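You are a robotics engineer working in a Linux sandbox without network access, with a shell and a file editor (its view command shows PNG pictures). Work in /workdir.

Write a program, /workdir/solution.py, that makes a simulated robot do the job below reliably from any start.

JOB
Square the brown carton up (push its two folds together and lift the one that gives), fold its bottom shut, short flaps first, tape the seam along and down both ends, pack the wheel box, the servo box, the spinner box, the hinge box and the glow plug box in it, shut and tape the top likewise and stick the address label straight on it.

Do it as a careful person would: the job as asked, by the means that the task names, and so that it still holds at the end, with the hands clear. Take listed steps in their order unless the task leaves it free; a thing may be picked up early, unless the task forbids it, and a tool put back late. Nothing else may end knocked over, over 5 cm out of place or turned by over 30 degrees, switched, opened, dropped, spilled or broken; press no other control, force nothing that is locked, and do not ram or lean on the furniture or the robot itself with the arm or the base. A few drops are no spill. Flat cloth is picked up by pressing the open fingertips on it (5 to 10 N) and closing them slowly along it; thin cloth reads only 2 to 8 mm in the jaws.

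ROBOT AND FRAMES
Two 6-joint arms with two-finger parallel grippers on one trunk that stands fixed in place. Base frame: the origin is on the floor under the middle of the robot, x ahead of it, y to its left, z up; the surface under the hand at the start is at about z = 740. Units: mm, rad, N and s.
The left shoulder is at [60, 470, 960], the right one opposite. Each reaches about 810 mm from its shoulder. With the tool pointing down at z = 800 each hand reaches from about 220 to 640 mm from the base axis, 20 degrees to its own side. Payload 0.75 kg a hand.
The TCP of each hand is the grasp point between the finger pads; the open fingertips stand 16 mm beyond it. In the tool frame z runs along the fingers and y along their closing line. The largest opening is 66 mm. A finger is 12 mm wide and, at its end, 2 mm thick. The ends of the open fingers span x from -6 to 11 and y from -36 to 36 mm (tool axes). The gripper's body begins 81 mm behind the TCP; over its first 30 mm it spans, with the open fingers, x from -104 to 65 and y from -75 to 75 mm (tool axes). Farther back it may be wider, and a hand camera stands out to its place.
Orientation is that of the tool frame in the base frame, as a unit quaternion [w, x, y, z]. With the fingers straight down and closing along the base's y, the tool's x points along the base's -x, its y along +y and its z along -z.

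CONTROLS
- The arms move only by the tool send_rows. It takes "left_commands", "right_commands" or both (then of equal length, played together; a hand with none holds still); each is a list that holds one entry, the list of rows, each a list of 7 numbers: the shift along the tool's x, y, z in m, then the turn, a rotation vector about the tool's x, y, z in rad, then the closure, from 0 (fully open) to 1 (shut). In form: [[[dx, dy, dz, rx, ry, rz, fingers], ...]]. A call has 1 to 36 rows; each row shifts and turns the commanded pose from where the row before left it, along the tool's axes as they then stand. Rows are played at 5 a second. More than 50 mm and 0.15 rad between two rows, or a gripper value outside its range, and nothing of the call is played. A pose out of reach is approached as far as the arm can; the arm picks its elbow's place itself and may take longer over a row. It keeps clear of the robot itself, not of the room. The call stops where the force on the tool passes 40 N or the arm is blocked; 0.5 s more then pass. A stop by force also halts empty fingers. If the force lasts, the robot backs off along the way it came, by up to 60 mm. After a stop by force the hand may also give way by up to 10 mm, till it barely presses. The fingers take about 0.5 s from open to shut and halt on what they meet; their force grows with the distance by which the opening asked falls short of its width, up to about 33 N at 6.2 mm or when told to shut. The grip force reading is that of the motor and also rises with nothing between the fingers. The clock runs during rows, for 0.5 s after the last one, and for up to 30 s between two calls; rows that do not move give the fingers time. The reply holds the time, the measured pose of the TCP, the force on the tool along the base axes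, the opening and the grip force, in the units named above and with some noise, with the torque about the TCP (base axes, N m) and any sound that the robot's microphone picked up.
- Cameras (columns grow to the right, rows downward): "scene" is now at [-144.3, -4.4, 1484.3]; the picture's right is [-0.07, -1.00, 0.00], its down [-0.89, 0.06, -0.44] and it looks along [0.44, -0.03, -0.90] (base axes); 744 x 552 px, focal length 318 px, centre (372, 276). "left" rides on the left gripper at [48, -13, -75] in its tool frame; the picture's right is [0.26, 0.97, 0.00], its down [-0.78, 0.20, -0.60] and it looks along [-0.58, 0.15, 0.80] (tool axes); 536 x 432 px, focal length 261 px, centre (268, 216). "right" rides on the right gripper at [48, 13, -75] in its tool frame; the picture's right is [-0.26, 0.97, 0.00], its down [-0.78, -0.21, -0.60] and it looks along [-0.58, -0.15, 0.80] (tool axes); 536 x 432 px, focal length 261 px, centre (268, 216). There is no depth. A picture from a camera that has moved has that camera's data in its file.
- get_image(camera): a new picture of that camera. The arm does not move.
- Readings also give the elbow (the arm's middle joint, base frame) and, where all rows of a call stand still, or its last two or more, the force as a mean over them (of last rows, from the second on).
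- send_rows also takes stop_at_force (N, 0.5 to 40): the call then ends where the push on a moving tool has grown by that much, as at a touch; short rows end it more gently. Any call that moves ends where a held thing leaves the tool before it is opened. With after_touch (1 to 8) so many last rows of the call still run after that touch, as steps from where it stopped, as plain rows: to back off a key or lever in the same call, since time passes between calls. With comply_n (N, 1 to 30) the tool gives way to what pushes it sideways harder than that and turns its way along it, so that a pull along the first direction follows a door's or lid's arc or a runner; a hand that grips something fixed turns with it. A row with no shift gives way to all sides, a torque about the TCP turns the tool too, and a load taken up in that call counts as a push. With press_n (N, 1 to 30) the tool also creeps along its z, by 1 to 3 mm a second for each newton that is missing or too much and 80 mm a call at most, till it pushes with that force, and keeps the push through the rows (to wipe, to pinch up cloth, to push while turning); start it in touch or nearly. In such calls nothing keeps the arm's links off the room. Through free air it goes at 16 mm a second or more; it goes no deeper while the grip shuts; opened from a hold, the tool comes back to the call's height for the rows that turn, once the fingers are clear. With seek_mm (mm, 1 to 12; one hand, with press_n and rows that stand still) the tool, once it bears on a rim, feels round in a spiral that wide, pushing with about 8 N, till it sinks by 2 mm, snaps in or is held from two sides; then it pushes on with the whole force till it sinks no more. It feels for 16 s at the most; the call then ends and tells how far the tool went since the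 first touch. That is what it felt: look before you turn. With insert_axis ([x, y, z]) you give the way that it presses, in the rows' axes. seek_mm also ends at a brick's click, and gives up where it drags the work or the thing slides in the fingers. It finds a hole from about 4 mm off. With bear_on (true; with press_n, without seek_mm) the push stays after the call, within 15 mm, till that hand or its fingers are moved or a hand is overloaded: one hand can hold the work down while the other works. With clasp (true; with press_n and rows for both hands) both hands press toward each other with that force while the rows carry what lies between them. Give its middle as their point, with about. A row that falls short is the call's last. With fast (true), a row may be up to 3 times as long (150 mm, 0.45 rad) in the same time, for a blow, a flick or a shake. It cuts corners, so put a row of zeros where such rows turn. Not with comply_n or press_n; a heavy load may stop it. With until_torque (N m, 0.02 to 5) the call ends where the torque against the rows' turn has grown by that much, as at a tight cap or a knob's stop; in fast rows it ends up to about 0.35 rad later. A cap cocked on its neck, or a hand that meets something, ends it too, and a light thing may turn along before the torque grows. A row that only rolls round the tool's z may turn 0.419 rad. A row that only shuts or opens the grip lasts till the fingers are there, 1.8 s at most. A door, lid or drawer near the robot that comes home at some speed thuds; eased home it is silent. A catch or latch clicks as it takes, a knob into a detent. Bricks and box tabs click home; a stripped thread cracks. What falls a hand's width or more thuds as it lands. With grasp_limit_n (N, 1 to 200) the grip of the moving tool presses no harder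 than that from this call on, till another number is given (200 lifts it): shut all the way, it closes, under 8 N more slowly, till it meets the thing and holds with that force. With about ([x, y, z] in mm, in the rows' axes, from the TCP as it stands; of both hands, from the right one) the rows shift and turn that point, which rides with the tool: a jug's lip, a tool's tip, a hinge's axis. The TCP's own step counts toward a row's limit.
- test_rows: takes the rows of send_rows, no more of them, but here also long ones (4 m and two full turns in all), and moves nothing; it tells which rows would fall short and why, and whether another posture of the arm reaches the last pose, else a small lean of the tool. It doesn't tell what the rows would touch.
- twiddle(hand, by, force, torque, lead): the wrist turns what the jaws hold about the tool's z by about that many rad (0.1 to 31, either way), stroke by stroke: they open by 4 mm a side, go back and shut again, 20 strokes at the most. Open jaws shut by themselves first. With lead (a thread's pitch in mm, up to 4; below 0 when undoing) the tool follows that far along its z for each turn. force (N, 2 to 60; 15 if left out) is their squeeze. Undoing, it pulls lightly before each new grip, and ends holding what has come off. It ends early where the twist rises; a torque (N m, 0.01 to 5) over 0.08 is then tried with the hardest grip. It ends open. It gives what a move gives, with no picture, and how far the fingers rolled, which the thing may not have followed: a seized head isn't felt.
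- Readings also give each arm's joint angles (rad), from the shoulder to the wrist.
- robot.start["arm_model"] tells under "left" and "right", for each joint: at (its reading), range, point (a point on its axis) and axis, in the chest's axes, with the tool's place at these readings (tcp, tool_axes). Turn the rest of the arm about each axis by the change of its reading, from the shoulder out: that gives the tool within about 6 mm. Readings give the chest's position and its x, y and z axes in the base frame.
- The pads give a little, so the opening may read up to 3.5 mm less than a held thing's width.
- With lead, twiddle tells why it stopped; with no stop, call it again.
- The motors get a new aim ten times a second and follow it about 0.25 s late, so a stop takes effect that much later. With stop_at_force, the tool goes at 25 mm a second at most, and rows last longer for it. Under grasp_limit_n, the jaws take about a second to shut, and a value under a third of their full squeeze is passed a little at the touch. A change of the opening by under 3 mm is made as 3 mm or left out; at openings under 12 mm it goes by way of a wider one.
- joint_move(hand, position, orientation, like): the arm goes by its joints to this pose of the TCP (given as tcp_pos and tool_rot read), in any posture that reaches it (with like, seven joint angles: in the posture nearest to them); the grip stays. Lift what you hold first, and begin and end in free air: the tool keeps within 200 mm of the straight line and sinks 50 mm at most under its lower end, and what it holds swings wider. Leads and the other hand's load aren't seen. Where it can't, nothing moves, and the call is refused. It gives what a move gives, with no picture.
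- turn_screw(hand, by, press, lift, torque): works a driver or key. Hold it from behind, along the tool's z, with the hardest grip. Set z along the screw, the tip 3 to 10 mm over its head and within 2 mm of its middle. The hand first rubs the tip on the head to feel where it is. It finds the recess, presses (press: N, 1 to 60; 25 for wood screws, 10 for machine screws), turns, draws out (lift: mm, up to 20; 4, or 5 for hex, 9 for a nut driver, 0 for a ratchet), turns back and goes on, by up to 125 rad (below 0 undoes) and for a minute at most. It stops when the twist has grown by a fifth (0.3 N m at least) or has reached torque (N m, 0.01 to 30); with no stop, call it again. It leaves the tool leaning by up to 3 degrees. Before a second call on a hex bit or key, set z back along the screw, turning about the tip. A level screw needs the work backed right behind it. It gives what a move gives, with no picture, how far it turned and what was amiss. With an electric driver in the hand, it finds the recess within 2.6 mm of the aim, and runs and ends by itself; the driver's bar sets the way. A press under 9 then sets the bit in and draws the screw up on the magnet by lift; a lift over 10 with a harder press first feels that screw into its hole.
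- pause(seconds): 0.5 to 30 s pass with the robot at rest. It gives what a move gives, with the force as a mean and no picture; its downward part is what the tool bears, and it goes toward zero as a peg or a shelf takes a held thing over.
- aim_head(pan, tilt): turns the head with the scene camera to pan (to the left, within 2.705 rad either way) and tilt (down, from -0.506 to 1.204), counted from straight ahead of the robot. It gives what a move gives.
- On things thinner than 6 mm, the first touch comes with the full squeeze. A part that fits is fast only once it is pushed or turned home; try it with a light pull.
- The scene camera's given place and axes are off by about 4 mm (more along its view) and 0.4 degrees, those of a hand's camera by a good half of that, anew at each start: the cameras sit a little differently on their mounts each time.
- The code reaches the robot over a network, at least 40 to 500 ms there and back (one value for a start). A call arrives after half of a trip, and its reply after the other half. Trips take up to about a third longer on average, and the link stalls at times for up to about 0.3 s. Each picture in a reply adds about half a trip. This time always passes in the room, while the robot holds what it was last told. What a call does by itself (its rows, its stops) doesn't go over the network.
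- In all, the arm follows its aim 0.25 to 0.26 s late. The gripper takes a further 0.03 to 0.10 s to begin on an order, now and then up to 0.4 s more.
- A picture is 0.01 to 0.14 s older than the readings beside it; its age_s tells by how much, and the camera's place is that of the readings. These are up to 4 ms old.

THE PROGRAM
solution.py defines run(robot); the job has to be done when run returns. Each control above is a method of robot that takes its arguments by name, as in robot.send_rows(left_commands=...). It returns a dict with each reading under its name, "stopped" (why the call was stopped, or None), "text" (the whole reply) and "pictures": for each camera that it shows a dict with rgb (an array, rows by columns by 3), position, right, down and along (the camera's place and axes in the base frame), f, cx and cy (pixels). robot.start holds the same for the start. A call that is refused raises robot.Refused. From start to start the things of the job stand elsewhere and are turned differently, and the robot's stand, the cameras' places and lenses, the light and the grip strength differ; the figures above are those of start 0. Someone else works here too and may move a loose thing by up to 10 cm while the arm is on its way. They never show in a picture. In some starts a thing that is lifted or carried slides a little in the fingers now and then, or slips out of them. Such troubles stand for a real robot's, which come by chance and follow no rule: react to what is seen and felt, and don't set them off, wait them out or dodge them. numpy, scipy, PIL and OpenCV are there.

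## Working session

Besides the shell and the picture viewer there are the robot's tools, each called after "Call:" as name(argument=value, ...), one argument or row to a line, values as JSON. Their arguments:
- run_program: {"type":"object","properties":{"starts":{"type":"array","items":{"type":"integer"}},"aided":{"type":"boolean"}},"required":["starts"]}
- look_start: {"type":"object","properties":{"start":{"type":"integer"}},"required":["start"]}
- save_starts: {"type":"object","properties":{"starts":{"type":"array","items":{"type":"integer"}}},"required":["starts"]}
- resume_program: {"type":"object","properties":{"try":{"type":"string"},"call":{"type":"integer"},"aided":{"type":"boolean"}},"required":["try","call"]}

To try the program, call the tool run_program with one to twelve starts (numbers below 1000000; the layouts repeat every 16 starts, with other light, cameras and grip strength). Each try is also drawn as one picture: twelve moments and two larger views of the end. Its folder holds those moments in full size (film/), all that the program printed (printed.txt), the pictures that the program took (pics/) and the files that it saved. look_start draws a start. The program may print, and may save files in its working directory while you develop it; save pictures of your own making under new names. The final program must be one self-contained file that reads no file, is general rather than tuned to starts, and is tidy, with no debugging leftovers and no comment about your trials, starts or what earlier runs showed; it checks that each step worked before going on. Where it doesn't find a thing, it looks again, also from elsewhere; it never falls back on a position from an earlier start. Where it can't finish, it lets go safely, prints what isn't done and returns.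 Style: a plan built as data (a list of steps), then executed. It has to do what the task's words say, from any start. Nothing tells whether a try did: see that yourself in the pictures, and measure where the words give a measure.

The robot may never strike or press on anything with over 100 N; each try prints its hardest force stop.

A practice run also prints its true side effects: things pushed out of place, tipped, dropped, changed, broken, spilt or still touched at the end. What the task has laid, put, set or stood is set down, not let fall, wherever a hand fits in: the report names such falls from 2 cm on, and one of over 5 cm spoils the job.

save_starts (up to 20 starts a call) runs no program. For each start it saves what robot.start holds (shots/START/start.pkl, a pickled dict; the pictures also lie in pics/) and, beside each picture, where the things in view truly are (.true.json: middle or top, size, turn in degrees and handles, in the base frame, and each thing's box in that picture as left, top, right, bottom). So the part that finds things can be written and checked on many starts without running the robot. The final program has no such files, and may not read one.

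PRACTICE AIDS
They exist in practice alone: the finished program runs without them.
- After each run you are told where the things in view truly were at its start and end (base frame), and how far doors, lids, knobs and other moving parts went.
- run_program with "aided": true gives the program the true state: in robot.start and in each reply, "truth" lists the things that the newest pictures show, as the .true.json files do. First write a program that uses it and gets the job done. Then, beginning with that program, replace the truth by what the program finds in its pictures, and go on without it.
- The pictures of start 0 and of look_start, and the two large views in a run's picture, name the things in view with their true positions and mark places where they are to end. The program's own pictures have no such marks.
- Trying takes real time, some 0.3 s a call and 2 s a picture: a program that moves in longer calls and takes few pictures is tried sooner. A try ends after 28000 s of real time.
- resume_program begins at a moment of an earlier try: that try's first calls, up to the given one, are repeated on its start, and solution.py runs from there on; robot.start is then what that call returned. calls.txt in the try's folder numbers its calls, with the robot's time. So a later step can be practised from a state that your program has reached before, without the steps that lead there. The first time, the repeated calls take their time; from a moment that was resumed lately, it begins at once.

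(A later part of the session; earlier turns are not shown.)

```bash
cd /workdir && cat src/10_core.py
```

```text
import cv2
import numpy as np
from scipy.optimize import least_squares
from scipy.spatial import cKDTree
from scipy.spatial.transform import Rotation

# Lengths are in mm, angles in rad unless a name or call says degrees. A pose is a 4x4 matrix.

PI = np.pi
X, Y, Z = np.eye(3)
rad, deg = np.radians, np.degrees
norm = np.linalg.norm

BENCH = 740.0


class Trouble(Exception):
    """A step cannot be carried out or has not worked."""


# ---------------------------------------------------------------- geometry

def vec(*values):
    return np.array(values, float)


def unit(v):
    return np.asarray(v, float) / norm(v)


def wrap(angle, period=2 * PI):
    return (angle + period / 2) % period - period / 2


def rot(turn):
    return cv2.Rodrigues(np.asarray(turn, float))[0]


def rot_x(a):
    c, s = np.cos(a), np.sin(a)
    return np.array([[1, 0, 0], [0, c, -s], [0, s, c]])


def rot_y(a):
    c, s = np.cos(a), np.sin(a)
    return np.array([[c, 0, s], [0, 1, 0], [-s, 0, c]])


def rot_z(a):
    c, s = np.cos(a), np.sin(a)
    return np.array([[c, -s, 0], [s, c, 0], [0, 0, 1]])


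def turn_of(matrix):
    return Rotation.from_matrix(matrix[:3, :3]).as_rotvec()


def pose(place=(0, 0, 0), axes=np.eye(3)):
    result = np.eye(4)
    result[:3, :3], result[:3, 3] = axes, place
    return result


def inverse(p):
    return pose(-p[:3, :3].T @ p[:3, 3], p[:3, :3].T)


def apply(p, points):
    return np.asarray(points, float) @ p[:3, :3].T + p[:3, 3]


def shifted(p, by):
    return pose(p[:3, 3] + by, p[:3, :3])


def turned(p, turn, about):
    return pose(about, rot(turn)) @ pose(-np.asarray(about, float)) @ p


def blend(a, b, share):
    return pose(a[:3, 3] + share * (b[:3, 3] - a[:3, 3]), a[:3, :3] @ rot(share * turn_of(inverse(a) @ b)))


def gap(a, b):
    """Distance and angle between two poses."""
    return norm(a[:3, 3] - b[:3, 3]), norm(turn_of(inverse(a) @ b))


def between(keys, parts=4):
    """Rows of numbers in even steps from each key row to the next."""
    keys = np.array(keys, float)
    return [keys[0]] + [a + (b - a) * (k + 1) / parts for a, b in zip(keys, keys[1:]) for k in range(parts)]


def heading(angle):
    return vec(np.cos(angle), np.sin(angle), 0)


def yaw_of(v):
    return np.arctan2(v[1], v[0])


def tool_axes(along, x=None, y=None):
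    """Tool axes with the fingers along a direction, and its x or its y as near as can be to a given one."""
    z = unit(along)
    x = unit(np.cross(y, z)) if x is None else unit(x - z * (x @ z))
    return np.column_stack([x, np.cross(z, x), z])


def tool_at(point, axes, tip=(0, 0, 0)):
    """The tool pose that puts a point of the tool (given in its own frame) at a point in the room."""
    return pose(point - axes @ np.asarray(tip, float), axes)


def spins(angles, axis):
    """Rotation matrices about one base axis, for an array of angles."""
    i, j = (axis + 1) % 3, (axis + 2) % 3
    m = np.zeros(angles.shape + (3, 3))
    m[..., axis, axis], m[..., i, i], m[..., j, j] = 1, np.cos(angles), np.cos(angles)
    m[..., j, i], m[..., i, j] = np.sin(angles), -np.sin(angles)
    return m


def box_distance(frame, half, points):
    """Signed distance of points from a box."""
    beyond = np.abs(apply(inverse(frame), points)) - half
    return norm(np.maximum(beyond, 0), axis=-1) + np.minimum(beyond.max(-1), 0)


# ---------------------------------------------------------------- one arm

UPPER_ARM, FOREARM, HAND = vec(59.55, 0, 300), 300.0, 199.75
JOINT_LOW = vec(-3.054, -1.815, 0.035, -3.054, -1.832, -3.054)
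JOINT_HIGH = vec(3.054, 1.221, 3.106, 3.054, 2.199, 3.054)
FULL_OPENING = 66.0


def hand_balls(width):
    """Balls (x, y, z, radius in the tool frame) that cover a hand."""
    fingers = [(2, side * (width / 2 + out), z, radius) for side in (1, -1)
               for out, z, radius in ((1, 11, 9), (5, -8, 14), (10, -33, 20), (14, -61, 27))]
    rail = [(x, y, -96, 25) for x in (-12, 17) for y in (-57, -19, 19, 57)]
    cameras = [(-82, 0, -112, 40), (-45, 0, -120, 26), (48, 0, -85, 28)]
    return np.array(fingers + rail + cameras + [(0, 0, z, 42) for z in (-135, -170, -200)], float)


class Arm:
    """Kinematics, calibration and friction model of one arm. Joint vectors are as the motors read them."""

    def __init__(self, side, start):
        self.side = side
        self.sign = 1 if side == 'right' else -1
        self.shoulder = vec(*start['arm_model'][side]['point'][1]) + vec(*start['chest position']).round()
        self.errors = np.zeros(18)  # joint zeros (6), base shift and turn (6), camera shift and turn (6)
        self.take(start)
        self.restart()
        self.closure = 0.0
        self.load = np.zeros((0, 4))  # balls that cover what the hand carries

    def take(self, reply):
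        w, x, y, z = reply[self.side + '_tool_rot']
        self.read_pose = pose(reply[self.side + '_tcp_pos'], Rotation.from_quat([x, y, z, w]).as_matrix())
        self.joints = np.delete(reply[self.side + '_joint angles'], 2)
        self.force = vec(*reply[self.side + '_ft_force'])
        self.width = reply[self.side + '_width']

    def restart(self):
        """The commanded pose has become the measured one."""
        self.commanded = self.read_pose.copy()
        self.aim = self.joints.copy()
        self.lean = np.zeros(6)
        self.trim = np.zeros(6)

    def chain(self, q):
        """Elbow, wrist and tool pose of the ideal arm."""
        s = self.sign
        upper = rot_z(s * q[0]) @ rot_y(q[1])
        fore = upper @ rot_y(q[2])
        elbow = self.shoulder + upper @ UPPER_ARM
        wrist = elbow + FOREARM * fore[:, 2]
        axes = fore @ rot_z(s * q[3]) @ rot_y(q[4]) @ rot_z(s * q[5])
        return elbow, wrist, pose(wrist + HAND * axes[:, 2], axes)

    def ideal(self, q):
        return self.chain(q)[2]

    def balls(self, q):
        """Centres and radii of balls that cover the arm and its load, for an array of joint vectors."""
        q, s = q + self.errors[:6], self.sign
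        upper = spins(s * q[..., 0], 2) @ spins(q[..., 1], 1)
        fore = upper @ spins(q[..., 2], 1)
        axes = fore @ spins(s * q[..., 3], 2) @ spins(q[..., 4], 1) @ spins(s * q[..., 5], 2)
        elbow = (self.shoulder + upper @ UPPER_ARM)[..., None, :]
        links = elbow + np.linspace(0, FOREARM, 6)[:, None] * fore[..., None, :, 2]
        hand = np.vstack([hand_balls(self.width), self.load])
        held = links[..., -1:, :] + (hand[:, :3] + HAND * Z) @ np.swapaxes(axes, -1, -2)
        return np.concatenate([links, held], -2), np.r_[[40] * 6, hand[:, 3]]

    def base_error(self, errors):
        return shifted(turned(np.eye(4), errors[9:12], self.shoulder), errors[6:9])

    def true(self, q, errors=None):
        errors = self.errors if errors is None else errors
        return self.base_error(errors) @ self.ideal(q + errors[:6])

    @property
    def at(self):
        """Where the tool truly is."""
        return self.true(self.joints) @ inverse(self.ideal(self.joints)) @ self.read_pose

    @property
    def goal(self):
        """Where the tool is meant to be."""
        return self.true(self.aim)

    def postures(self, target):
        """The joint vectors (wrist bent one way or the other) that put the tool at a true pose."""
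        p, s = inverse(self.base_error(self.errors)) @ target, self.sign
        w = p[:3, 3] - HAND * p[:3, 2] - self.shoulder
        upper = norm(UPPER_ARM)
        cosine = (w @ w - upper ** 2 - FOREARM ** 2) / (2 * upper * FOREARM)
        if abs(cosine) > 0.995:
            return []
        bend, kink = np.arccos(cosine), np.arctan2(UPPER_ARM[0], UPPER_ARM[2])
        slope = np.arctan2(np.hypot(w[0], w[1]), w[2])
        lift = slope - np.arctan2(FOREARM * np.sin(bend), upper + FOREARM * np.cos(bend)) - kink
        m = (rot_z(yaw_of(w)) @ rot_y(lift + bend + kink)).T @ p[:3, :3]
        return [vec(s * yaw_of(w), lift, bend + kink, s * np.arctan2(k * m[1, 2], k * m[0, 2]),
                    k * np.arccos(np.clip(m[2, 2], -1, 1)), s * np.arctan2(k * m[2, 1], -k * m[2, 0]))
                - self.errors[:6] for k in (1, -1)]

    @staticmethod
    def slack(q):
        return min((q - JOINT_LOW).min(), (JOINT_HIGH - q).min())

    def follow(self, poses, q=None):
        """The joints along a run of true poses, or None where the arm cannot follow it."""
        q, track = self.aim if q is None else q, []
        for p in poses:
            options = [q + wrap(option - q) for option in self.postures(p)]
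            if not options:
                return None
            q = min(options, key=lambda option: np.abs(option - q).sum())
            if self.slack(q) < 0.02:
                return None
            track.append(q)
        return track

    def rate(self, poses):
        """How awkward a run of true poses is for the arm, and the joints from which it goes best (or None)."""
        dense = poses[:1] + [blend(a, b, k / 4) for a, b in zip(poses, poses[1:]) for k in range(1, 5)]
        best, least = None, np.inf
        for q in self.postures(poses[0]):
            track = self.follow(dense, wrap(q))
            if track:
                travel = np.abs(np.diff([self.aim] + track, axis=0)).sum()
                cost = travel + 40 * max(0, 0.25 - min(map(self.slack, track)))
                if cost < least:
                    best, least = track[0], cost
        return least, best

    def posture_for(self, poses):
        return self.rate(poses)[1]

    def easiest(self, runs):
        """Of several runs of true poses, the one that suits the arm best."""
        costs = [self.rate(poses)[0] for poses in runs]
        if min(costs) == np.inf:
            raise Trouble(f'the {self.side} arm cannot follow a path from {runs[0][0][:3, 3].round()}')
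        return runs[int(np.argmin(costs))]

    def command_for(self, q):
        """Aims at these joints; returns the joints to command, given that each trails by its friction."""
        self.lean = np.clip(self.lean + (q - self.aim) / 0.0015, -1, 1)
        self.aim = q
        reach = norm((self.chain(q)[1] - self.shoulder)[:2])
        rising = vec(-3, 2, 0, -3, -2, -4)
        falling = vec(2, 18 + 0.048 * reach, 15, 4, 4.5, 2)
        lag = (rising + falling + self.lean * (rising - falling)) / 2000
        return np.clip(q - lag - self.trim, JOINT_LOW + 0.004, JOINT_HIGH - 0.004)


# ---------------------------------------------------------------- both arms and the head

ROW_TIME, ROWS_PER_CALL = 0.2, 36
MARGIN = 25.0


def closure_for(width):
    return float(np.clip(1 - width / FULL_OPENING, 0, 1))


class Body:
    """Moves the arms to true poses."""

    def __init__(self, robot):
        self.robot = robot
        self.reply = robot.start
        self.left, self.right = Arm('left', robot.start), Arm('right', robot.start)
        self.arms = (self.left, self.right)
        self.obstacles = {'bench and low things': (pose((400, 0, 0)), vec(900, 1500, BENCH + 50)),
                          'own stand': (pose((-122, 0, 0)), vec(300, 900, 833)),
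                          'own head': (pose((-190, 0, 1100)), vec(130, 150, 500))}

    def call(self, control, **arguments):
        reply = getattr(self.robot, control)(**arguments)
        if 'left_tcp_pos' in reply:
            self.reply = reply
            for arm in self.arms:
                arm.take(reply)
        return reply

    def anchor(self, arm):
        """Makes the commanded pose known again, with the hand in free air."""
        target = arm.ideal(arm.joints - vec(0, 0.015, 0.005, 0, 0, 0))
        x, y, z, w = Rotation.from_matrix(target[:3, :3]).as_quat().tolist()
        try:
            self.call('joint_move', hand=arm.side, position=target[:3, 3].tolist(), orientation=[w, x, y, z],
                      like=np.insert(arm.joints, 2, 0).tolist())
        except self.robot.Refused:
            return
        arm.restart()
        arm.commanded = target

    def play(self, tracks, widths=None, **options):
        """Plays joint tracks, one entry a row. Returns why it was stopped, or None."""
        count = max(len(track) for track in tracks.values())
        poses, closures = {}, {}
        for arm, track in tracks.items():
            track = list(track) + [track[-1]] * (count - len(track))
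            poses[arm] = [arm.commanded] + [arm.ideal(arm.command_for(q)) for q in track]
            width = (widths or {}).get(arm)
            closures[arm] = ([arm.closure] * count if width is None else
                             [closure_for(w) for w in np.broadcast_to(width, count)])
        rows = {arm: [] for arm in tracks}
        for i in range(count):
            steps = [gap(p[i], p[i + 1]) for p in poses.values()]
            parts = int(max(max(d / 49, a / 0.147) for d, a in steps)) + 1
            for arm, p in poses.items():
                for k in range(parts):
                    step = inverse(blend(p[i], p[i + 1], k / parts)) @ blend(p[i], p[i + 1], (k + 1) / parts)
                    rows[arm].append([*(step[:3, 3] / 1000).tolist(), *turn_of(step).tolist(), closures[arm][i]])
        for arm in tracks:
            arm.commanded, arm.closure = poses[arm][-1], closures[arm][-1]
        for first in range(0, len(rows[arm]), ROWS_PER_CALL):
            commands = {arm.side + '_commands': [rows[arm][first:first + ROWS_PER_CALL]] for arm in tracks}
            reply = self.call('send_rows', **commands, **options)
            stop = reply['stopped'] or next((key for key in reply if 'out of reach' in key), None)
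            if stop:
                for arm in tracks:
                    arm.restart()
                return stop
        return None

    def lines(self, routes, speed, turning):
        """Joint tracks along straight lines through the poses of each route, the arms keeping step,
        and how many legs of the routes are done after each row."""
        routes = {arm: [arm.goal] + (route if isinstance(route, list) else [route]) for arm, route in routes.items()}
        poses, done = {arm: [] for arm in routes}, []
        for i in range(max(len(route) for route in routes.values()) - 1):
            legs = {arm: (route[min(i, len(route) - 1)], route[min(i + 1, len(route) - 1)])
                    for arm, route in routes.items()}
            time = max(max(d / speed, a / turning) for d, a in (gap(*leg) for leg in legs.values()))
            count = max(1, int(np.ceil(time / ROW_TIME - 0.05)))
            done += [i + (k + 1) / count for k in range(count)]
            for arm, leg in legs.items():
                poses[arm] += [blend(*leg, (k + 1) / count) for k in range(count)]
        tracks = {arm: arm.follow(poses[arm]) for arm in routes}
        for arm, track in tracks.items():
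            if track is None:
                raise Trouble(f'the {arm.side} arm cannot reach {routes[arm][-1][:3, 3].round()}')
        return tracks, done

    def move(self, routes, speed=150, turning=0.65, widths=None, dwell=0, **options):
        """Follows routes of true poses. A hand's width is one number, or one for each pose of its route."""
        tracks, done = self.lines(routes, speed, turning)
        widths = {arm: np.interp(done + done[-1:] * dwell, 1 + np.arange(np.size(w)), np.ravel(w))
                  for arm, w in (widths or {}).items()}
        return self.play({arm: track + [track[-1]] * dwell for arm, track in tracks.items()}, widths, **options)

    def clearance(self, arm, q, others):
        """How near the arm comes to the obstacles and to the other arm's postures, for an array of joint vectors."""
        centres, radii = arm.balls(q)
        nearest = np.min([box_distance(*box, centres) for box in self.obstacles.values()], axis=0)
        other = self.left if arm is self.right else self.right
        far_centres, far_radii = other.balls(np.array(others))
        spans, which = cKDTree(far_centres.reshape(-1, 3)).query(centres, distance_upper_bound=150)
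        nearest = np.minimum(nearest, spans - np.take(far_radii, which, mode='wrap'))
        return (nearest - radii).min(-1)

    def detour(self, arm, end, others):
        """A short, smooth curve of joint vectors to the end that keeps clear of everything known."""
        s = np.linspace(0, 1, 41)[:, None]
        straight = arm.aim + s * (end - arm.aim)
        bumps = np.hstack([3 * s * (1 - s) ** 2, 3 * s ** 2 * (1 - s)])
        ends = self.clearance(arm, straight[[0, -1]], others)
        wanted = np.minimum(MARGIN, np.minimum(ends[0] + 150 * s, ends[1] + 150 * (1 - s))).ravel()

        def judge(bends):
            curves = straight + bumps @ bends
            short = np.maximum(0, wanted - self.clearance(arm, curves, others))
            beyond = np.maximum(0, np.maximum(JOINT_LOW + 0.02 - curves, curves - JOINT_HIGH + 0.02))
            length = norm(np.diff(curves, axis=1) * (2, 2, 1.5, 1, 1, 1), axis=2).sum(1)
            return length + 0.03 * short.sum(1) + 0.1 * short.max(1) + 50 * beyond.sum((1, 2)), short.max(1)

        dice = np.random.default_rng(0)
        best = np.zeros((2, 6))
        for spread in (0.5, 0.9, 1.3):
            if judge(best[None])[1][0] < 6:
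                return straight + bumps @ best
            middle, scatter = np.tile(vec(0, -0.3, -0.1, 0, 0, 0), (2, 1)), np.full((2, 6), spread)
            for _ in range(12):
                bends = np.concatenate([[best], middle + scatter * dice.normal(size=(47, 2, 6))])
                elite = bends[np.argsort(judge(bends)[0])[:8]]
                best, middle, scatter = elite[0], elite.mean(0), 0.5 * scatter + 0.5 * elite.std(0)
        if judge(best[None])[1][0] > MARGIN - 4:
            raise Trouble(f'the {arm.side} arm finds no free way to {arm.true(end)[:3, 3].round()}')
        return straight + bumps @ best

    def swing(self, targets, widths=None, speed=220, turning=0.7):
        """Goes through free air to a joint vector, or to the first of a run of true poses."""
        ends = {}
        for arm, target in targets.items():
            ends[arm] = arm.posture_for(target) if isinstance(target, list) else target
            if ends[arm] is None:
                raise Trouble(f'the {arm.side} arm cannot follow a path from {target[0][:3, 3].round()}')
        tracks = {}
        for arm, end in ends.items():
            other = self.left if arm is self.right else self.right
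            curve = self.detour(arm, end, tracks.get(other, [other.aim, ends.get(other, other.aim)]))
            poses = [arm.ideal(q) for q in curve]
            steps = np.array([gap(a, b) for a, b in zip(poses, poses[1:])]) / (speed, turning)
            times = np.maximum(steps.max(1), np.abs(np.diff(curve, axis=0)).max(1) / (1.7 * turning))
            clock = np.r_[0, np.cumsum(times + 1e-6)]
            ticks = np.linspace(0, clock[-1], int(np.ceil(clock[-1] / ROW_TIME)) + 1)[1:]
            tracks[arm] = list(np.column_stack([np.interp(ticks, clock, joint) for joint in curve.T]))
        return self.play(tracks, widths)

    def settle(self, *arms, within=1.2, tries=3):
        """Works off what is left between where the hands are and where they are meant to be."""
        for _ in range(tries):
            off = [arm for arm in arms if gap(arm.at, arm.goal)[0] > within]
            if not off:
                return
            for arm in off:
                miss = arm.joints - arm.aim
                moved = np.abs(miss) > 0.0012
                same_way = moved & (np.sign(-miss) == np.sign(arm.lean))
                arm.trim = np.clip(arm.trim + np.where(same_way, miss, 0), -0.06, 0.06)
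                arm.lean = np.where(moved, np.sign(-miss), arm.lean)
            self.play({arm: [arm.aim] * 2 for arm in off})

    def grip(self, widths, rows=4, **options):
        return self.play({arm: [arm.aim] * rows for arm in widths}, widths, **options)
```

```bash
cd /workdir && cat dev/harness.py dev/lib2.py dev/e17.py tools/dry.py
```

```text
# ================= development harness =================
import pickle, builtins, base64, traceback, zlib
np.set_printoptions(precision=1, suppress=True, linewidth=200)
def log(*a):
    with open('out.txt','a') as f: builtins.print(*a,file=f)
class Spy:
    def __init__(s,robot): s.r=robot; s.start=robot.start; s.Refused=robot.Refused; s.n=0; s.truth={}; s.k=0; s.t=0
    def __getattr__(s,name):
        f=getattr(s.r,name)
        def g(**kw):
            r=f(**kw)
            if name!='test_rows': s.n+=1
            s.t=r.get('t',s.t)
            if 'truth' in r and name=='get_image': s.truth.update({t['name']:t for t in r['truth']}); s.new=[t['name'] for t in r['truth']]
            extra=[l for l in r['text'].split('\n') if not l.startswith(('t:','left_','right_','left joints','right joints','chest','head','stops so','taken'))]
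            if extra and name!='test_rows': log('   TEXT',s.n,[e[:200] for e in extra])
            return r
        return g
_play=Body.play
VERB=[1]
def _p(self,tracks,widths=None,**o):
    goals={a:a.true(t[-1]) for a,t in tracks.items()}
    r=_play(self,tracks,widths,**o)
    if VERB[0]:
      for a,g in goals.items():
        log(f'{self.robot.n:3d} {self.robot.t:5.0f}s',a.side[0],'goal',g[:3,3].round(),'err',a.at[:3,3]-g[:3,3],'%.1f'%deg(gap(a.at,g)[1]),'F',a.force,'w',a.width,'g',self.reply[a.side+'_grasp_force'],'STOP' if r else '')
    return r
Body.play=_p
def snap(b,*cams,keys=()):
    b.robot.truth={}
    for c in cams or ('scene',):
        r=b.call('get_image',camera=c); p=r['pictures'][c]; b.robot.k+=1
        cv2.imwrite(f's{b.robot.k:02d}_{c[0]}.png',p['rgb'][:,:,::-1])
    T=b.robot.truth
    log(f'   snap{b.robot.k} call {b.robot.n}',' '.join(''.join(w[0] for w in n.split()[2:])+'='+str(int(t['now'])) for n,t in sorted(T.items()) if 'now' in t and 'brown' in n),*[(n.split()[-1],t['centre'],t['yaw'],t['tilt']) for n,t in T.items() if n=='brown carton' or any(k in n for k in keys)])
    return T
def save(obj,b,name):
    r=b.robot; b.robot=None; rep=b.reply; b.reply={k:v for k,v in rep.items() if k not in('pictures','truth')}
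    def plain(o):
        return o
    import sys,types
    m=sys.modules.setdefault('sol',types.ModuleType('sol'))
    for k,v in list(globals().items()):
        if isinstance(v,type) and v.__module__ in('<run_path>','__main__','sol'): v.__module__='sol'; setattr(m,k,v)
    pickle.dump((r.n,obj),open(f'state_{name}.pkl','wb')); b.robot=r; b.reply=rep
    log('== saved',name,'at call',r.n,'t',r.t)
def restore(robot):
    import sys,types
    m=sys.modules.setdefault('sol',types.ModuleType('sol'))
    for k,v in list(globals().items()):
        if isinstance(v,type) and v.__module__ in('<run_path>','__main__','sol'): v.__module__='sol'; setattr(m,k,v)
    n,obj=pickle.loads(zlib.decompress(base64.b64decode(STATE))); robot.n=n
    b=getattr(obj,'body',obj); b.robot=robot
    return obj
def run(robot):
    try: experiment(Spy(robot))
    except Exception: log(traceback.format_exc())
CAL2={'left':[0.02266, 0.0066, 0.00244, -0.07545, -0.01612, -0.01877, -2.58425, -2.8796, 0.54702, 0.002, -0.0053, -0.00029, -0.30448, 3.2258, 1.61033, 0.00145, 0.00406, 0.00016],'right':[0.0128, -0.00071, -0.0074, -0.0345, -0.03146, 0.02749, -6.64075, 0.21559, 0.07606, -1e-05, 0.00407, 0.00021, 1.32824, -0.99176, 0.34194, 0.00211, -0.00087, 4e-05]}
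def furnish(b,mat=(415,-85)):
    fresh=Body(b.robot).obstacles; b.obstacles={**getattr(b,'obstacles',{}),**fresh}
    for a in b.arms:
        if not hasattr(a,'load'): a.load=np.zeros((0,4))
    b.obstacles['leaflet']=(pose((mat[0]+145,mat[1]+20,740),rot_y(.42))@pose((40,0,150)),vec(40,210,160))
    b.obstacles['feeder']=(pose((mat[0]+150,mat[1]-290,777)),vec(78,60,39))
    return b
def begin2(robot):
    if STATE: return furnish(restore(robot))
    b=furnish(Body(robot))
    for a in b.arms: a.errors=np.array(CAL2[a.side]); b.anchor(a)
    b.call('aim_head',pan=-0.1,tilt=0.9)
    return b
def parts(T):
    for n,t in T.items():
        if n.startswith('brown') and 'inside' not in n: log('      ',n[13:] or 'front',t['centre'],t.get('now',''))
def standing(T,default):
    """frame: x along the seam (toward the left wall), z up, origin on the bench"""
    if 'brown carton' not in T: return default
    t=T['brown carton']; u=heading(rad(t['yaw']+180)); th=rad(T['brown carton left wall']['now']) if 'brown carton left wall' in T else PI/2
    c=vec(*t['centre'])+76.75*(np.sin(th)*np.cross(u,Z)-np.cos(th)*u); c[2]=740
    return pose(c,rot_z(yaw_of(u)))
def grasp(g=30,flip=-1): return tool_at(vec(50,0,-19),tool_axes((np.sin(rad(g)),0,-np.cos(rad(g))),y=Y*flip),(0,0,17))
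GUN=np.array([(-45,0,0,22),(-15,0,0,22),(15,0,0,22),(50,0,0,26),(126,27,0,62),(180,0,0,38),(210,-20,0,34),(236,-34,0,31)],float)
def gun_at(F,s,z,lean,y=0,roll=0):
    return F@tool_at(vec(s,y,z),rot_x(rad(roll))@np.column_stack([-Z,-X,Y])@rot_z(rad(lean)),(236,-34,0))
def pickup(G,GR,end):
    """tool poses: tip the gun up on its nose, then turn it to the end attitude (a gun pose)"""
    NOSE=(245,-34,-29); yaw=yaw_of(G[:3,0]); n0=apply(G,NOSE); out=[]
    for be in (0,15,30,45):
        out.append(tool_at(n0-heading(yaw)*1.2*be,rot_z(yaw)@rot_y(rad(be)),NOSE))
    y1=yaw+wrap(yaw_of(end[:3,2])-yaw); g0=apply(out[-1],(50,0,0)); g1=apply(end,(50,0,0))
    for k,be,up in ((0,55,.4),(.25,65,.8),(.5,75,1),(.75,85,1),(1,90,1)):
        p=g0+k*(g1-g0); p[2]=g0[2]+up*(g1[2]-g0[2])
        out.append(tool_at(p,rot_z(yaw+k*(y1-yaw))@rot_y(rad(be)),(50,0,0)))
    return [g@GR for g in out]
def parts(T):
    for n,t in T.items():
        if n.startswith('brown') and 'inside' not in n: log('      ',n[13:] or 'front',t['centre'],t.get('now',''))
def standing(T,default):
    """frame: x along the seam (toward the left wall), z up, origin on the bench"""
    if 'brown carton' not in T: return default
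    t=T['brown carton']; u=heading(rad(t['yaw']+180)); th=rad(T['brown carton left wall']['now']) if 'brown carton left wall' in T else PI/2
    c=vec(*t['centre'])+76.75*(np.sin(th)*np.cross(u,Z)-np.cos(th)*u); c[2]=740
    return pose(c,rot_z(yaw_of(u)))
def grasp(g=30,flip=-1): return tool_at(vec(50,0,-19),tool_axes((np.sin(rad(g)),0,-np.cos(rad(g))),y=Y*flip),(0,0,17))
GUN=np.array([(-45,0,0,22),(-15,0,0,22),(15,0,0,22),(50,0,0,26),(126,27,0,62),(180,0,0,38),(210,-20,0,34),(236,-34,0,31)],float)
def gun_at(F,s,z,lean,y=0,roll=0):
    return F@tool_at(vec(s,y,z),rot_x(rad(roll))@np.column_stack([-Z,-X,Y])@rot_z(rad(lean)),(236,-34,0))
def pickup(G,GR,end):
    """tool poses: tip the gun up on its nose, then turn it to the end attitude (a gun pose)"""
    NOSE=(245,-34,-29); yaw=yaw_of(G[:3,0]); n0=apply(G,NOSE); out=[]
    for be in (0,15,30,45):
        out.append(tool_at(n0-heading(yaw)*1.2*be,rot_z(yaw)@rot_y(rad(be)),NOSE))
    y1=yaw+wrap(yaw_of(end[:3,2])-yaw); g0=apply(out[-1],(50,0,0)); g1=apply(end,(50,0,0))
    for k,be,up in ((0,55,.4),(.25,65,.8),(.5,75,1),(.75,85,1),(1,90,1)):
        p=g0+k*(g1-g0); p[2]=g0[2]+up*(g1[2]-g0[2])
        out.append(tool_at(p,rot_z(yaw+k*(y1-yaw))@rot_y(rad(be)),(50,0,0)))
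    return [g@GR for g in out]
def experiment(robot):
    b=begin2(robot); L,R=b.arms; VERB[0]=0
    F=standing(snap(b),pose((382,-100,740),rot_z(rad(135))))
    b.obstacles['carton']=(F@pose((0,0,116)),vec(114,80,116))
    GR=grasp(); G=pose((362,-543,769),rot_z(rad(5)))
    T=lambda s,z,l,y=0:gun_at(F,s,z,l,y)@GR
    U=pickup(G,GR,gun_at(F,-165,135,0))
    def hold(z,flip,s=55): return F@tool_at(vec(s,0,z),tool_axes((-1.2,0,-1),y=flip*Y),(2.5+8.5*flip,0,17))
    H=L.easiest([[hold(z,f) for z in (250,225,162)] for f in (1,-1)])
    b.swing({R:[shifted(U[0],90*Z)]+U+[T(-124,125,0),T(-124,180,0),T(-60,191,30),T(113,191,58),T(124,125,58)],L:H},widths={R:50,L:66}); b.move({R:U[0]},speed=100); b.grip({R:0})
    VERB[0]=1
    b.move({R:U[1:4]},speed=100); snap(b,keys=('gun',))
    b.move({R:U[4:]},speed=150); snap(b,keys=('gun',))
    R.load=np.c_[apply(inverse(GR),GUN[:,:3]),GUN[:,3]]
    b.move({L:H[1:]},speed=50); b.settle(R); snap(b,'scene','left',keys=('gun',))
    save(b,b,'gun')
    b.move({R:T(-112,125,0)},speed=30); snap(b,keys=('gun','tape'))
    b.move({R:[T(-112,175,0),T(-108,182,0),T(-95,184,5),T(-60,184,10)]},speed=30); snap(b,'scene','left',keys=('gun','tape'))
    save(b,b,'top')
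# dry.py [STATE.pkl]: kinematic dry run of solution.py (experiment) with clearance report
import sys,pickle,os,numpy as np
sys.path.insert(0,'/workdir/tools'); os.chdir('/tmp')
import geo
G={'__name__':'sol'}; exec(open('/workdir/solution.py').read(),G)
MAT=eval(os.environ.get('MAT','(415,-85)'))
G['log']=lambda *a:print(*a); G['DRY']=True
G['snap']=lambda *a,**k:{}; G['save']=lambda *a:print('save',a[2])
def play(self,tracks,widths=None,**o):
    n=max(len(t) for t in tracks.values()); worst={}
    for i in range(n):
        for a,t in tracks.items():
            q=t[min(i,len(t)-1)]; worst['step']=min(worst.get('step',9),-abs(q-a.aim).max()); a.aim=a.joints=q; a.read_pose=a.ideal(q)
            w=(widths or {}).get(a)
            if w is not None: a.width=float(np.broadcast_to(w,n)[i])
            worst[a.side[0]+'slack']=min(worst.get(a.side[0]+'slack',9),a.slack(q))
            worst[a.side[0]+'q5']=min(worst.get(a.side[0]+'q5',9),abs(q[4]))
        P={a:G['apply'](a.goal,geo.hand_pts(a.width,skip=48)) for a in self.arms}
        if G.get('HELD') is not None: P[self.right]=np.vstack([P[self.right],G['apply'](self.right.goal@G['HELD'],geo.gun_pts())])
        for a in tracks:
            for k,v in geo.room(P[a],MAT).items(): worst[a.side[0]+k]=min(worst.get(a.side[0]+k,999),v)
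        K={a:geo.links(a,a.aim) for a in self.arms}; l,r=self.arms
        worst['arms']=min(worst.get('arms',999),geo.dist(P[l],P[r]),geo.dist(P[l],K[r])-35,geo.dist(K[l],P[r])-35,geo.dist(K[l],K[r])-70)
    lim=lambda k:.2 if 'slack' in k else .25 if 'q5' in k else -.35 if k=='step' else 50 if k=='lbench' else 20
    play.t+=n*.2+.7
    print('%4.0fs'%play.t,n,*[f'{a.side[0]}{a.goal[:3,3].round()}' for a in tracks],{k:round(float(v),2) for k,v in worst.items() if v<lim(k)} or '')
play.t=0
G['Body'].play=play; G['Body'].anchor=lambda *a:None; G['Body'].call=lambda s,*a,**k:s.reply
class Rb: start=geo.START(2); Refused=Exception; n=0; t=0
G['experiment'](Rb())
```

```bash
cd /workdir && for f in dev/e13.py dev/e14.py dev/e15.py dev/e16.py tools/geo.py tools/build.py tools/show tools/last tools/off.py dev/r1.py; do echo "## $f"; cat $f; done
```

```text
## dev/e13.py
def parts(T):
    for n,t in T.items():
        if n.startswith('brown') and 'inside' not in n: log('      ',n[13:] or 'front',t['centre'],t.get('yaw'),t.get('tilt'),t.get('now',''))
def experiment(robot):
    b=begin2(robot); L,R=b.arms; VERB[0]=0
    F=pose((416,-120,0)); dz={L:0,R:0}
    def tip(arm,y,z,t): return F@tool_at(vec(0,y,z+dz[arm]),tool_axes((0,arm.sign*np.sin(rad(t)),-np.cos(rad(t))),x=X),(0,2*arm.sign,17))
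    def now(arm): return apply(inverse(F)@arm.at,(0,2*arm.sign,17))-(0,0,dz[arm])
    b.swing({L:[tip(L,232,800,31)],R:[tip(R,-162,800,40)]},widths={L:0,R:0})
    b.move({L:tip(L,232,736,31),R:tip(R,-162,736,40)},speed=60,dwell=2); log('touch',now(L),now(R),L.force,R.force)
    if not globals().get('DRY'): dz={L:now(L)[2]-742,R:now(R)[2]-742.5}
    b.move({L:tip(L,230,747,31),R:tip(R,-160,756,40)},speed=60)
    def both(a,press,sh):
        C=vec(-sh,743.5)+150*vec(-np.cos(rad(a)),np.sin(rad(a))); d=unit(vec(220-sh,743.5)-C)
        return tip(L,220-sh-press,np.interp(a,(17,30,45),(741.5,745,749)),np.interp(a,(60,90),(31,43))),tip(R,*(C+press*d+(0,2*(a<20))),np.interp(a,(45,90),(40,55)))
    def go(steps,**k):
        p=[both(*s) for s in steps]; b.move({L:[a for a,_ in p],R:[c for _,c in p]},**k)
    go([(2,-8,0)],speed=40,dwell=1); go([(2,18,0)],speed=25); go([(17,16,0)],speed=40)
    go([(25,10,0),(35,5,10),(45,3,25),(60,2,50),(75,2,70),(90,2,70)],speed=80); snap(b)
    def bent(rho,h1,h2,out=0,sh=70):
        r=rad(rho)
        return tip(L,-sh+220*np.cos(r)+1.5+out,743.5+220*np.sin(r)+h1,np.interp(rho,(0,20),(45,60))),tip(R,-sh-1.5-out,894.5-h2,60)
    def bend(steps,**k):
        p=[bent(*s) for s in steps]; b.move({L:[a for a,_ in p],R:[c for _,c in p]},**k)
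    bend([(0,14,0),(10,14,0),(20,14,0)],speed=50); snap(b)
    bend([(30,14,0),(40,14,0),(46,14,0)],speed=70); b.call('pause',seconds=15); snap(b)
    bend([(40,14,0),(30,14,0),(20,14,0),(10,14,0),(2,10,0,3)],speed=90); snap(b)
    bend([(0,20,-6,20),(0,60,-30,50)],speed=80); snap(b); b.call('pause',seconds=10); snap(b)
    save(b,b,'tube')
## dev/e14.py
def parts(T):
    for n,t in T.items():
        if n.startswith('brown') and 'inside' not in n: log('      ',n[13:] or 'front',t['centre'],t.get('now',''))
def experiment(robot):
    b=begin2(robot); L,R=b.arms; VERB[0]=0
    c=vec(331,-81,895)
    def run(az,FL,t0=15):
        grasp=lambda t:tool_axes(rot_y(rad(t))@heading(rad(az)),y=rot_y(rad(t))@Z*FL)
        p=c+vec(-37.5+16,10,0)
        G=pose(p,grasp(t0)); end=vec(400+77,-100)
        def at(t,lift):
            u=1-np.cos(rad(t)); xy=p[:2]+(end-p[:2])*u+(150*np.sin(rad(min(t,t0)))*(1-u),0)*np.ones(2)
            return pose((*xy,740+lift+236*np.sin(rad(t))+153*np.cos(rad(t))),grasp(max(t,t0)))
        return [shifted(G,-50*G[:3,2]),G]+[at(t,10) for t in (t0,30,45,60,75,90)]+[at(90,0)]
    P=R.easiest([run(az,FL) for az in (15,25) for FL in (1,-1)])
    b.obstacles['carton']=(pose((422,-86,817)),vec(126,126,78))
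    b.swing({R:P},widths={R:40})
    b.move({R:P[1]},speed=80); b.grip({R:0})
    b.move({R:P[2:-1]}); b.move({R:P[-1]},speed=50)
    b.grip({R:30}); b.move({R:shifted(P[-1],-60*P[-1][:3,2])}); T=snap(b,'scene'); parts(T)
    b.obstacles['carton']=(pose((402,-100,866)),vec(80,126,126))
    cen=vec(402,-95,913); 
    if T:
        l,r=(vec(*T[f'brown carton {s} bottom flap']['centre']) for s in('left','right')); cen=(l+r)/2; cen[2]=913
    def tip(arm,al,r,t,flip,off=0):
        out=-arm.sign*Y; a=rad(al); along=-out*np.sin(rad(t))-Z*np.cos(rad(t))
        d=Z*np.cos(a)-out*np.sin(a); n=out*np.cos(a)+Z*np.sin(a)
        corner=np.interp(t+al,(80,100),(1,-1))
        ax=tool_axes(along,x=-flip*out)
        return tool_at(cen+110*out+r*d+(3.5+off)*n,ax,(2.5+8.5*corner*flip,0,17))
    keys=[(0,60,35,25),(0,60,35,0),(15,60,35,0),(30,58,35,0),(60,50,30,0),(90,40,25,0),(115,34,20,0),(135,30,18,0)]
    P={a:a.easiest([[shifted(tip(a,*keys[0][:3],f,25),20*Z)]+[tip(a,al,r,t,f,o) for al,r,t,o in keys] for f in(1,-1)]) for a in b.arms}
    b.swing(P,widths={L:66,R:66}); b.move({a:P[a][1] for a in b.arms}); b.settle(L,R,tries=1); snap(b)
    save(b,b,'stand'); VERB[0]=1
    for i,j in((2,4),(4,5),(5,6),(6,7),(7,8),(8,9)):
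        b.move({a:P[a][i:j] for a in b.arms},speed=40); snap(b)
    VERB[0]=0
    b.move({a:[P[a][6],shifted(P[a][6],vec(0,-a.sign*30,100))] for a in b.arms},speed=80); parts(snap(b))
    save(b,b,'short')
## dev/e15.py
def parts(T):
    for n,t in T.items():
        if n.startswith('brown') and 'inside' not in n: log('      ',n[13:] or 'front',t['centre'],t.get('now',''))
def standing(T,default):
    """frame: x along the seam (toward the left wall), z up, origin on the bench"""
    if 'brown carton' not in T: return default
    t=T['brown carton']; u=heading(rad(t['yaw']+180)); th=rad(T['brown carton left wall']['now']) if 'brown carton left wall' in T else PI/2
    c=vec(*t['centre'])+76.75*(np.sin(th)*np.cross(u,Z)-np.cos(th)*u); c[2]=740
    return pose(c,rot_z(yaw_of(u)))
def experiment(robot):
    b=begin2(robot); L,R=b.arms
    F=standing(snap(b),pose((398,-109,740),rot_z(rad(94))))
    b.obstacles['carton']=(F@pose((0,0,126)),vec(114,80,126))
    def tip(arm,al,r,t,side,lat=22,off=0):
        out=-arm.sign*X; a=rad(al); along=-out*np.tan(rad(t))-Z+side*Y*np.tan(rad(lat))
        d=Z*np.cos(a)-out*np.sin(a); n=out*np.cos(a)+Z*np.sin(a)
        return F@tool_at(173*Z+110*out+r*d+(3.5+off)*n+side*25*Y,tool_axes(along,x=-side*Y),(11,0,17))
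    keys=[(55,60,20,60),(75,58,20,3),(90,55,17,0),(110,55,16,0),(130,55,13,0),(145,55,8,0),(160,55,3,0),(172,55,0,0)]
    P={a:a.easiest([[tip(a,al,r,t,s,off=o) for al,r,t,o in keys] for s in(1,-1)]) for a in b.arms}
    VERB[0]=0; b.swing(P,widths={L:0,R:0}); b.move({a:P[a][1:6] for a in b.arms},speed=80); VERB[0]=1
    for i,j in((6,7),(7,8)):
        b.move({a:P[a][i:j] for a in b.arms},speed=40); snap(b)
    VERB[0]=0
    b.call('pause',seconds=5)
    b.move({a:P[a][6::-1] for a in b.arms},speed=80); snap(b)
    save(b,b,'short')
## dev/e16.py
def parts(T):
    for n,t in T.items():
        if n.startswith('brown') and 'inside' not in n: log('      ',n[13:] or 'front',t['centre'],t.get('now',''))
def standing(T,default):
    """frame: x along the seam (toward the left wall), z up, origin on the bench"""
    if 'brown carton' not in T: return default
    t=T['brown carton']; u=heading(rad(t['yaw']+180)); th=rad(T['brown carton left wall']['now']) if 'brown carton left wall' in T else PI/2
    c=vec(*t['centre'])+76.75*(np.sin(th)*np.cross(u,Z)-np.cos(th)*u); c[2]=740
    return pose(c,rot_z(yaw_of(u)))
def grasp(g=30,flip=-1): return tool_at(vec(40,0,-19),tool_axes((np.sin(rad(g)),0,-np.cos(rad(g))),y=Y*flip),(0,0,17))
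GUN=np.array([(-45,0,0,22),(-15,0,0,22),(15,0,0,22),(50,0,0,26),(126,27,0,62),(180,0,0,38),(210,-20,0,34),(236,-34,0,31)],float)
def gun_at(F,s,z,lean,y=0,roll=0):
    return F@tool_at(vec(s,y,z),rot_x(rad(roll))@np.column_stack([-Z,-X,Y])@rot_z(rad(lean)),(236,-34,0))
def experiment(robot):
    b=begin2(robot); L,R=b.arms; VERB[0]=0
    F=standing(snap(b),pose((398,-104,740),rot_z(rad(95))))
    b.obstacles['carton']=(F@pose((0,0,126)),vec(114,80,126))
    G=pose((385,-100,740),rot_z(rad(135)))
    def pinch(F,flip,up=0): return F@pose((0,76.75,234+up),tool_axes((.3,0,-1),y=flip*Y))
    P=R.easiest([[pinch(F,f,50),pinch(F,f),pinch(F,f,12),pinch(G,f,12),pinch(G,f,0),pinch(G,f,50)] for f in(1,-1)])
    def long(arm,al,r,t,flip,off=0):
        out=arm.sign*Y; a=rad(al); t=t if arm is R else 22; along=-out*np.tan(rad(t))-Z-X*(arm is L)*np.tan(rad(45))
        d=Z*np.cos(a)-out*np.sin(a); n=out*np.cos(a)+Z*np.sin(a)
        corner=np.interp(t+al,(80,100),(1,-1))
        return G@tool_at(177*Z+75*out+r*d+(3.5+off)*n,tool_axes(along,x=-flip*out),(2.5+8.5*corner*flip,0,17))
    b.swing({L:[shifted(L.goal,vec(0,150,30))]})
    b.swing({R:P},widths={R:36}); b.move({R:P[1]}); b.grip({R:0}); b.move({R:P[2:5]},speed=80); b.grip({R:30}); b.move({R:P[5]})
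    b.obstacles['carton']=(G@pose((0,0,126)),vec(114,80,126))
    G=standing(snap(b),G)
    keys=[(0,60,40,25),(0,60,40,0),(30,58,40,0),(60,52,35,0),(80,48,35,0),(97,48,35,0),(45,55,35,15)]
    P={a:a.easiest([[long(a,al,r,t,f,o) for al,r,t,o in keys] for f in(1,-1)]) for a in b.arms}
    b.swing(P,widths={L:0,R:66}); b.move({a:P[a][1] for a in b.arms}); VERB[0]=1
    for i in (2,3,4,5):
        b.move({a:P[a][i] for a in b.arms},speed=40); snap(b)
    VERB[0]=0
    b.move({a:[P[a][6],shifted(P[a][6],50*Z)] for a in b.arms},speed=80); parts(snap(b))
    save(b,b,'long')
## tools/geo.py
# rough point-cloud model for offline clearance studies
from off import *
from scipy.spatial import cKDTree
def grid(x,y,z,s=14):
    a=[np.linspace(p,q,max(2,int(abs(q-p)/s)+1)) for p,q in (x,y,z)]
    return np.stack(np.meshgrid(*a),-1).reshape(-1,3)
def hand_pts(w=0,skip=0):
    P=[grid((-30,35),(-75,75),(-81,-111)),grid((-109,-55),(-25,25),(-84,-140)),grid((30,65),(-25,25),(-70,-100)),grid((-35,35),(-30,30),(-111,-225))]
    for d in np.arange(skip,99,8):
        for s in(1,-1):
            P.append(grid((-6-.25*d,11+.2*d),(s*w/2,s*(w/2+2+min(.44*d,32))),(17-d,17-d)))
    return np.vstack(P)
def gun_pts():
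    a=np.linspace(0,2*PI,24); P=[grid((-60,60),(-11,11),(-16,16))]
    for w in(-25,0,25):
        P.append(np.c_[126+53*np.cos(a),27+53*np.sin(a),0*a+w]); P.append(np.c_[236+11*np.cos(a),-34+11*np.sin(a),0*a+w])
        P.append(np.linspace((178,22,w),(228,-42,w),6))
    P+= [np.linspace((50,-12,-29),(243,-40,-29),14),np.linspace((50,35,-29),(150,35,-29),8),np.linspace((150,35,-29),(245,-28,-29),8)]
    return np.vstack(P)
def links(arm,q):
    e,w,_=arm.chain(q); return np.vstack([np.linspace(arm.shoulder,e,14),np.linspace(e,w,14)])
def room(P,mat):
    d={'bench':P[:,2].min()-740}
    d['plat']=np.maximum(P[:,0]-178,P[:,2]-833).min()
    d['leaf']=np.max([(mat[0]+145+.45*(P[:,2]-740)-P[:,0])*.91,abs(P[:,1]-mat[1]-20)-210,P[:,2]-1030],0).min()
    d['feed']=np.max([abs(P[:,0]-mat[0]-150)-78,abs(P[:,1]-mat[1]+290)-60,P[:,2]-816],0).min()
    return d
def dist(A,B): return cKDTree(A).query(B)[0].min()
MATS=[(365,-185),(415,-85),(465,-35),(415,-135),(365,-135),(465,-185),(415,-35),(365,-35),(515,-135),(515,-85),(515,15),(465,15)]
## tools/build.py
# build.py EXPERIMENT.py [STATE.pkl]  -> solution.py = src/*.py + dev/harness.py + experiment (+ embedded state)
# build.py final -> solution.py = src/*.py
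import sys,glob,base64,zlib,ast,pickle
s='\n\n'.join(open(f).read() for f in sorted(glob.glob('/workdir/src/*.py')))
if sys.argv[1]!='final':
    s+=open('/workdir/dev/harness.py').read()+open(sys.argv[1]).read()
    if len(sys.argv)>2:
        raw=open(sys.argv[2],'rb').read(); s+='\nSTATE=%r\n'%base64.b64encode(zlib.compress(raw)).decode()
        import pickletools; print('call',next(a for o,a,p in pickletools.genops(raw) if o.name.startswith('BININT')))
    else: s+='\nSTATE=None\n'
ast.parse(s); open('/workdir/solution.py','w').write(s)
## tools/show
#!/bin/bash
# show [crop] [cols] [scale]: out.txt and montage of the scene snaps of the last run
D=$(/workdir/tools/last); cat $D/out.txt | sed 's/  */ /g'; rm -f /workdir/v/a.png
python3 /workdir/tools/mont.py /workdir/v/a.png ${2:-4} ${3:-1.3} $(for f in $D/s*_s.png; do echo $f:g:${1:-200,130,560,400}; done)
## tools/last
#!/bin/bash
ls -d /workdir/runs/[0-9]* | sort | tail -1
## tools/off.py
# offline access to src: from off import *
import glob,pickle,sys
exec('\n'.join(open(f).read() for f in sorted(glob.glob('/workdir/src/*.py'))))
np.set_printoptions(precision=2,suppress=True,linewidth=200)
START=lambda n:pickle.load(open(f'/workdir/shots/{n}/start.pkl','rb'))
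L,R=Arm('left',START(2)),Arm('right',START(2))
## dev/r1.py
import sys; sys.path.insert(0,'/workdir/tools')
from geo import *
def grasp(g,flip):
    return tool_at(vec(40,0,-19),tool_axes((np.sin(rad(g)),0,-np.cos(rad(g))),y=Y*flip),(0,0,17))
def gun(p,t,lean):
    return tool_at(p,np.column_stack([-Z,-t,np.cross(Z,t)])@rot_z(rad(lean)),(236,-34,0))
def path(c,phi,top,l1,l2,lm=30):
    t=heading(rad(phi)); C=vec(*c,top)
    return [gun(C+s*t+z*Z,t,l) for s,z,l in [(-135,-55,l1),(-124,-55,l1),(-124,0,l1),(-113,11,l1),(-60,11,lm),(0,11,lm),(60,11,lm),(113,11,l2),(124,0,l2),(124,-55,l2),(124,-55,l2-25)]]
if __name__=='__main__':
  GP=gun_pts(); HP=hand_pts(22)
  for l1,l2 in((0,58),(-15,75)):
   for g in (30,10):
    print('lean',l1,l2,'g',g)
    for mat in MATS:
        row=[]
        for phi in (90,105,120,135,150,165,180):
            ok=[]
            for dy in (-100,-50,0,50,100):
              for dx in (-20,-45):
                c=(mat[0]+dx,mat[1]+dy); good=True
                for top in (920,848):
                    P=path(c,phi,top,l1,l2); T=[p@grasp(g,-1) for p in P]; best=-1
                    for q in R.postures(T[0]):
                        tr=R.follow(T,q)
                        if tr: best=max(best,min(min(R.slack(k) for k in tr),(590-max(norm(R.chain(k)[1]-R.shoulder) for k in tr))/100+.08))
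                    if best<.08: good=False; break
                    d=room(np.vstack([apply(p,GP) for p in P]+[apply(p,HP) for p in T]),mat)
                    if min(d.values())<8: good=False; break
                if good: ok.append(dy); break
            row.append(''.join('x' if dy in ok else '.' for dy in (-100,-50,0,50,100)))
        print('  ',mat,*row)
```

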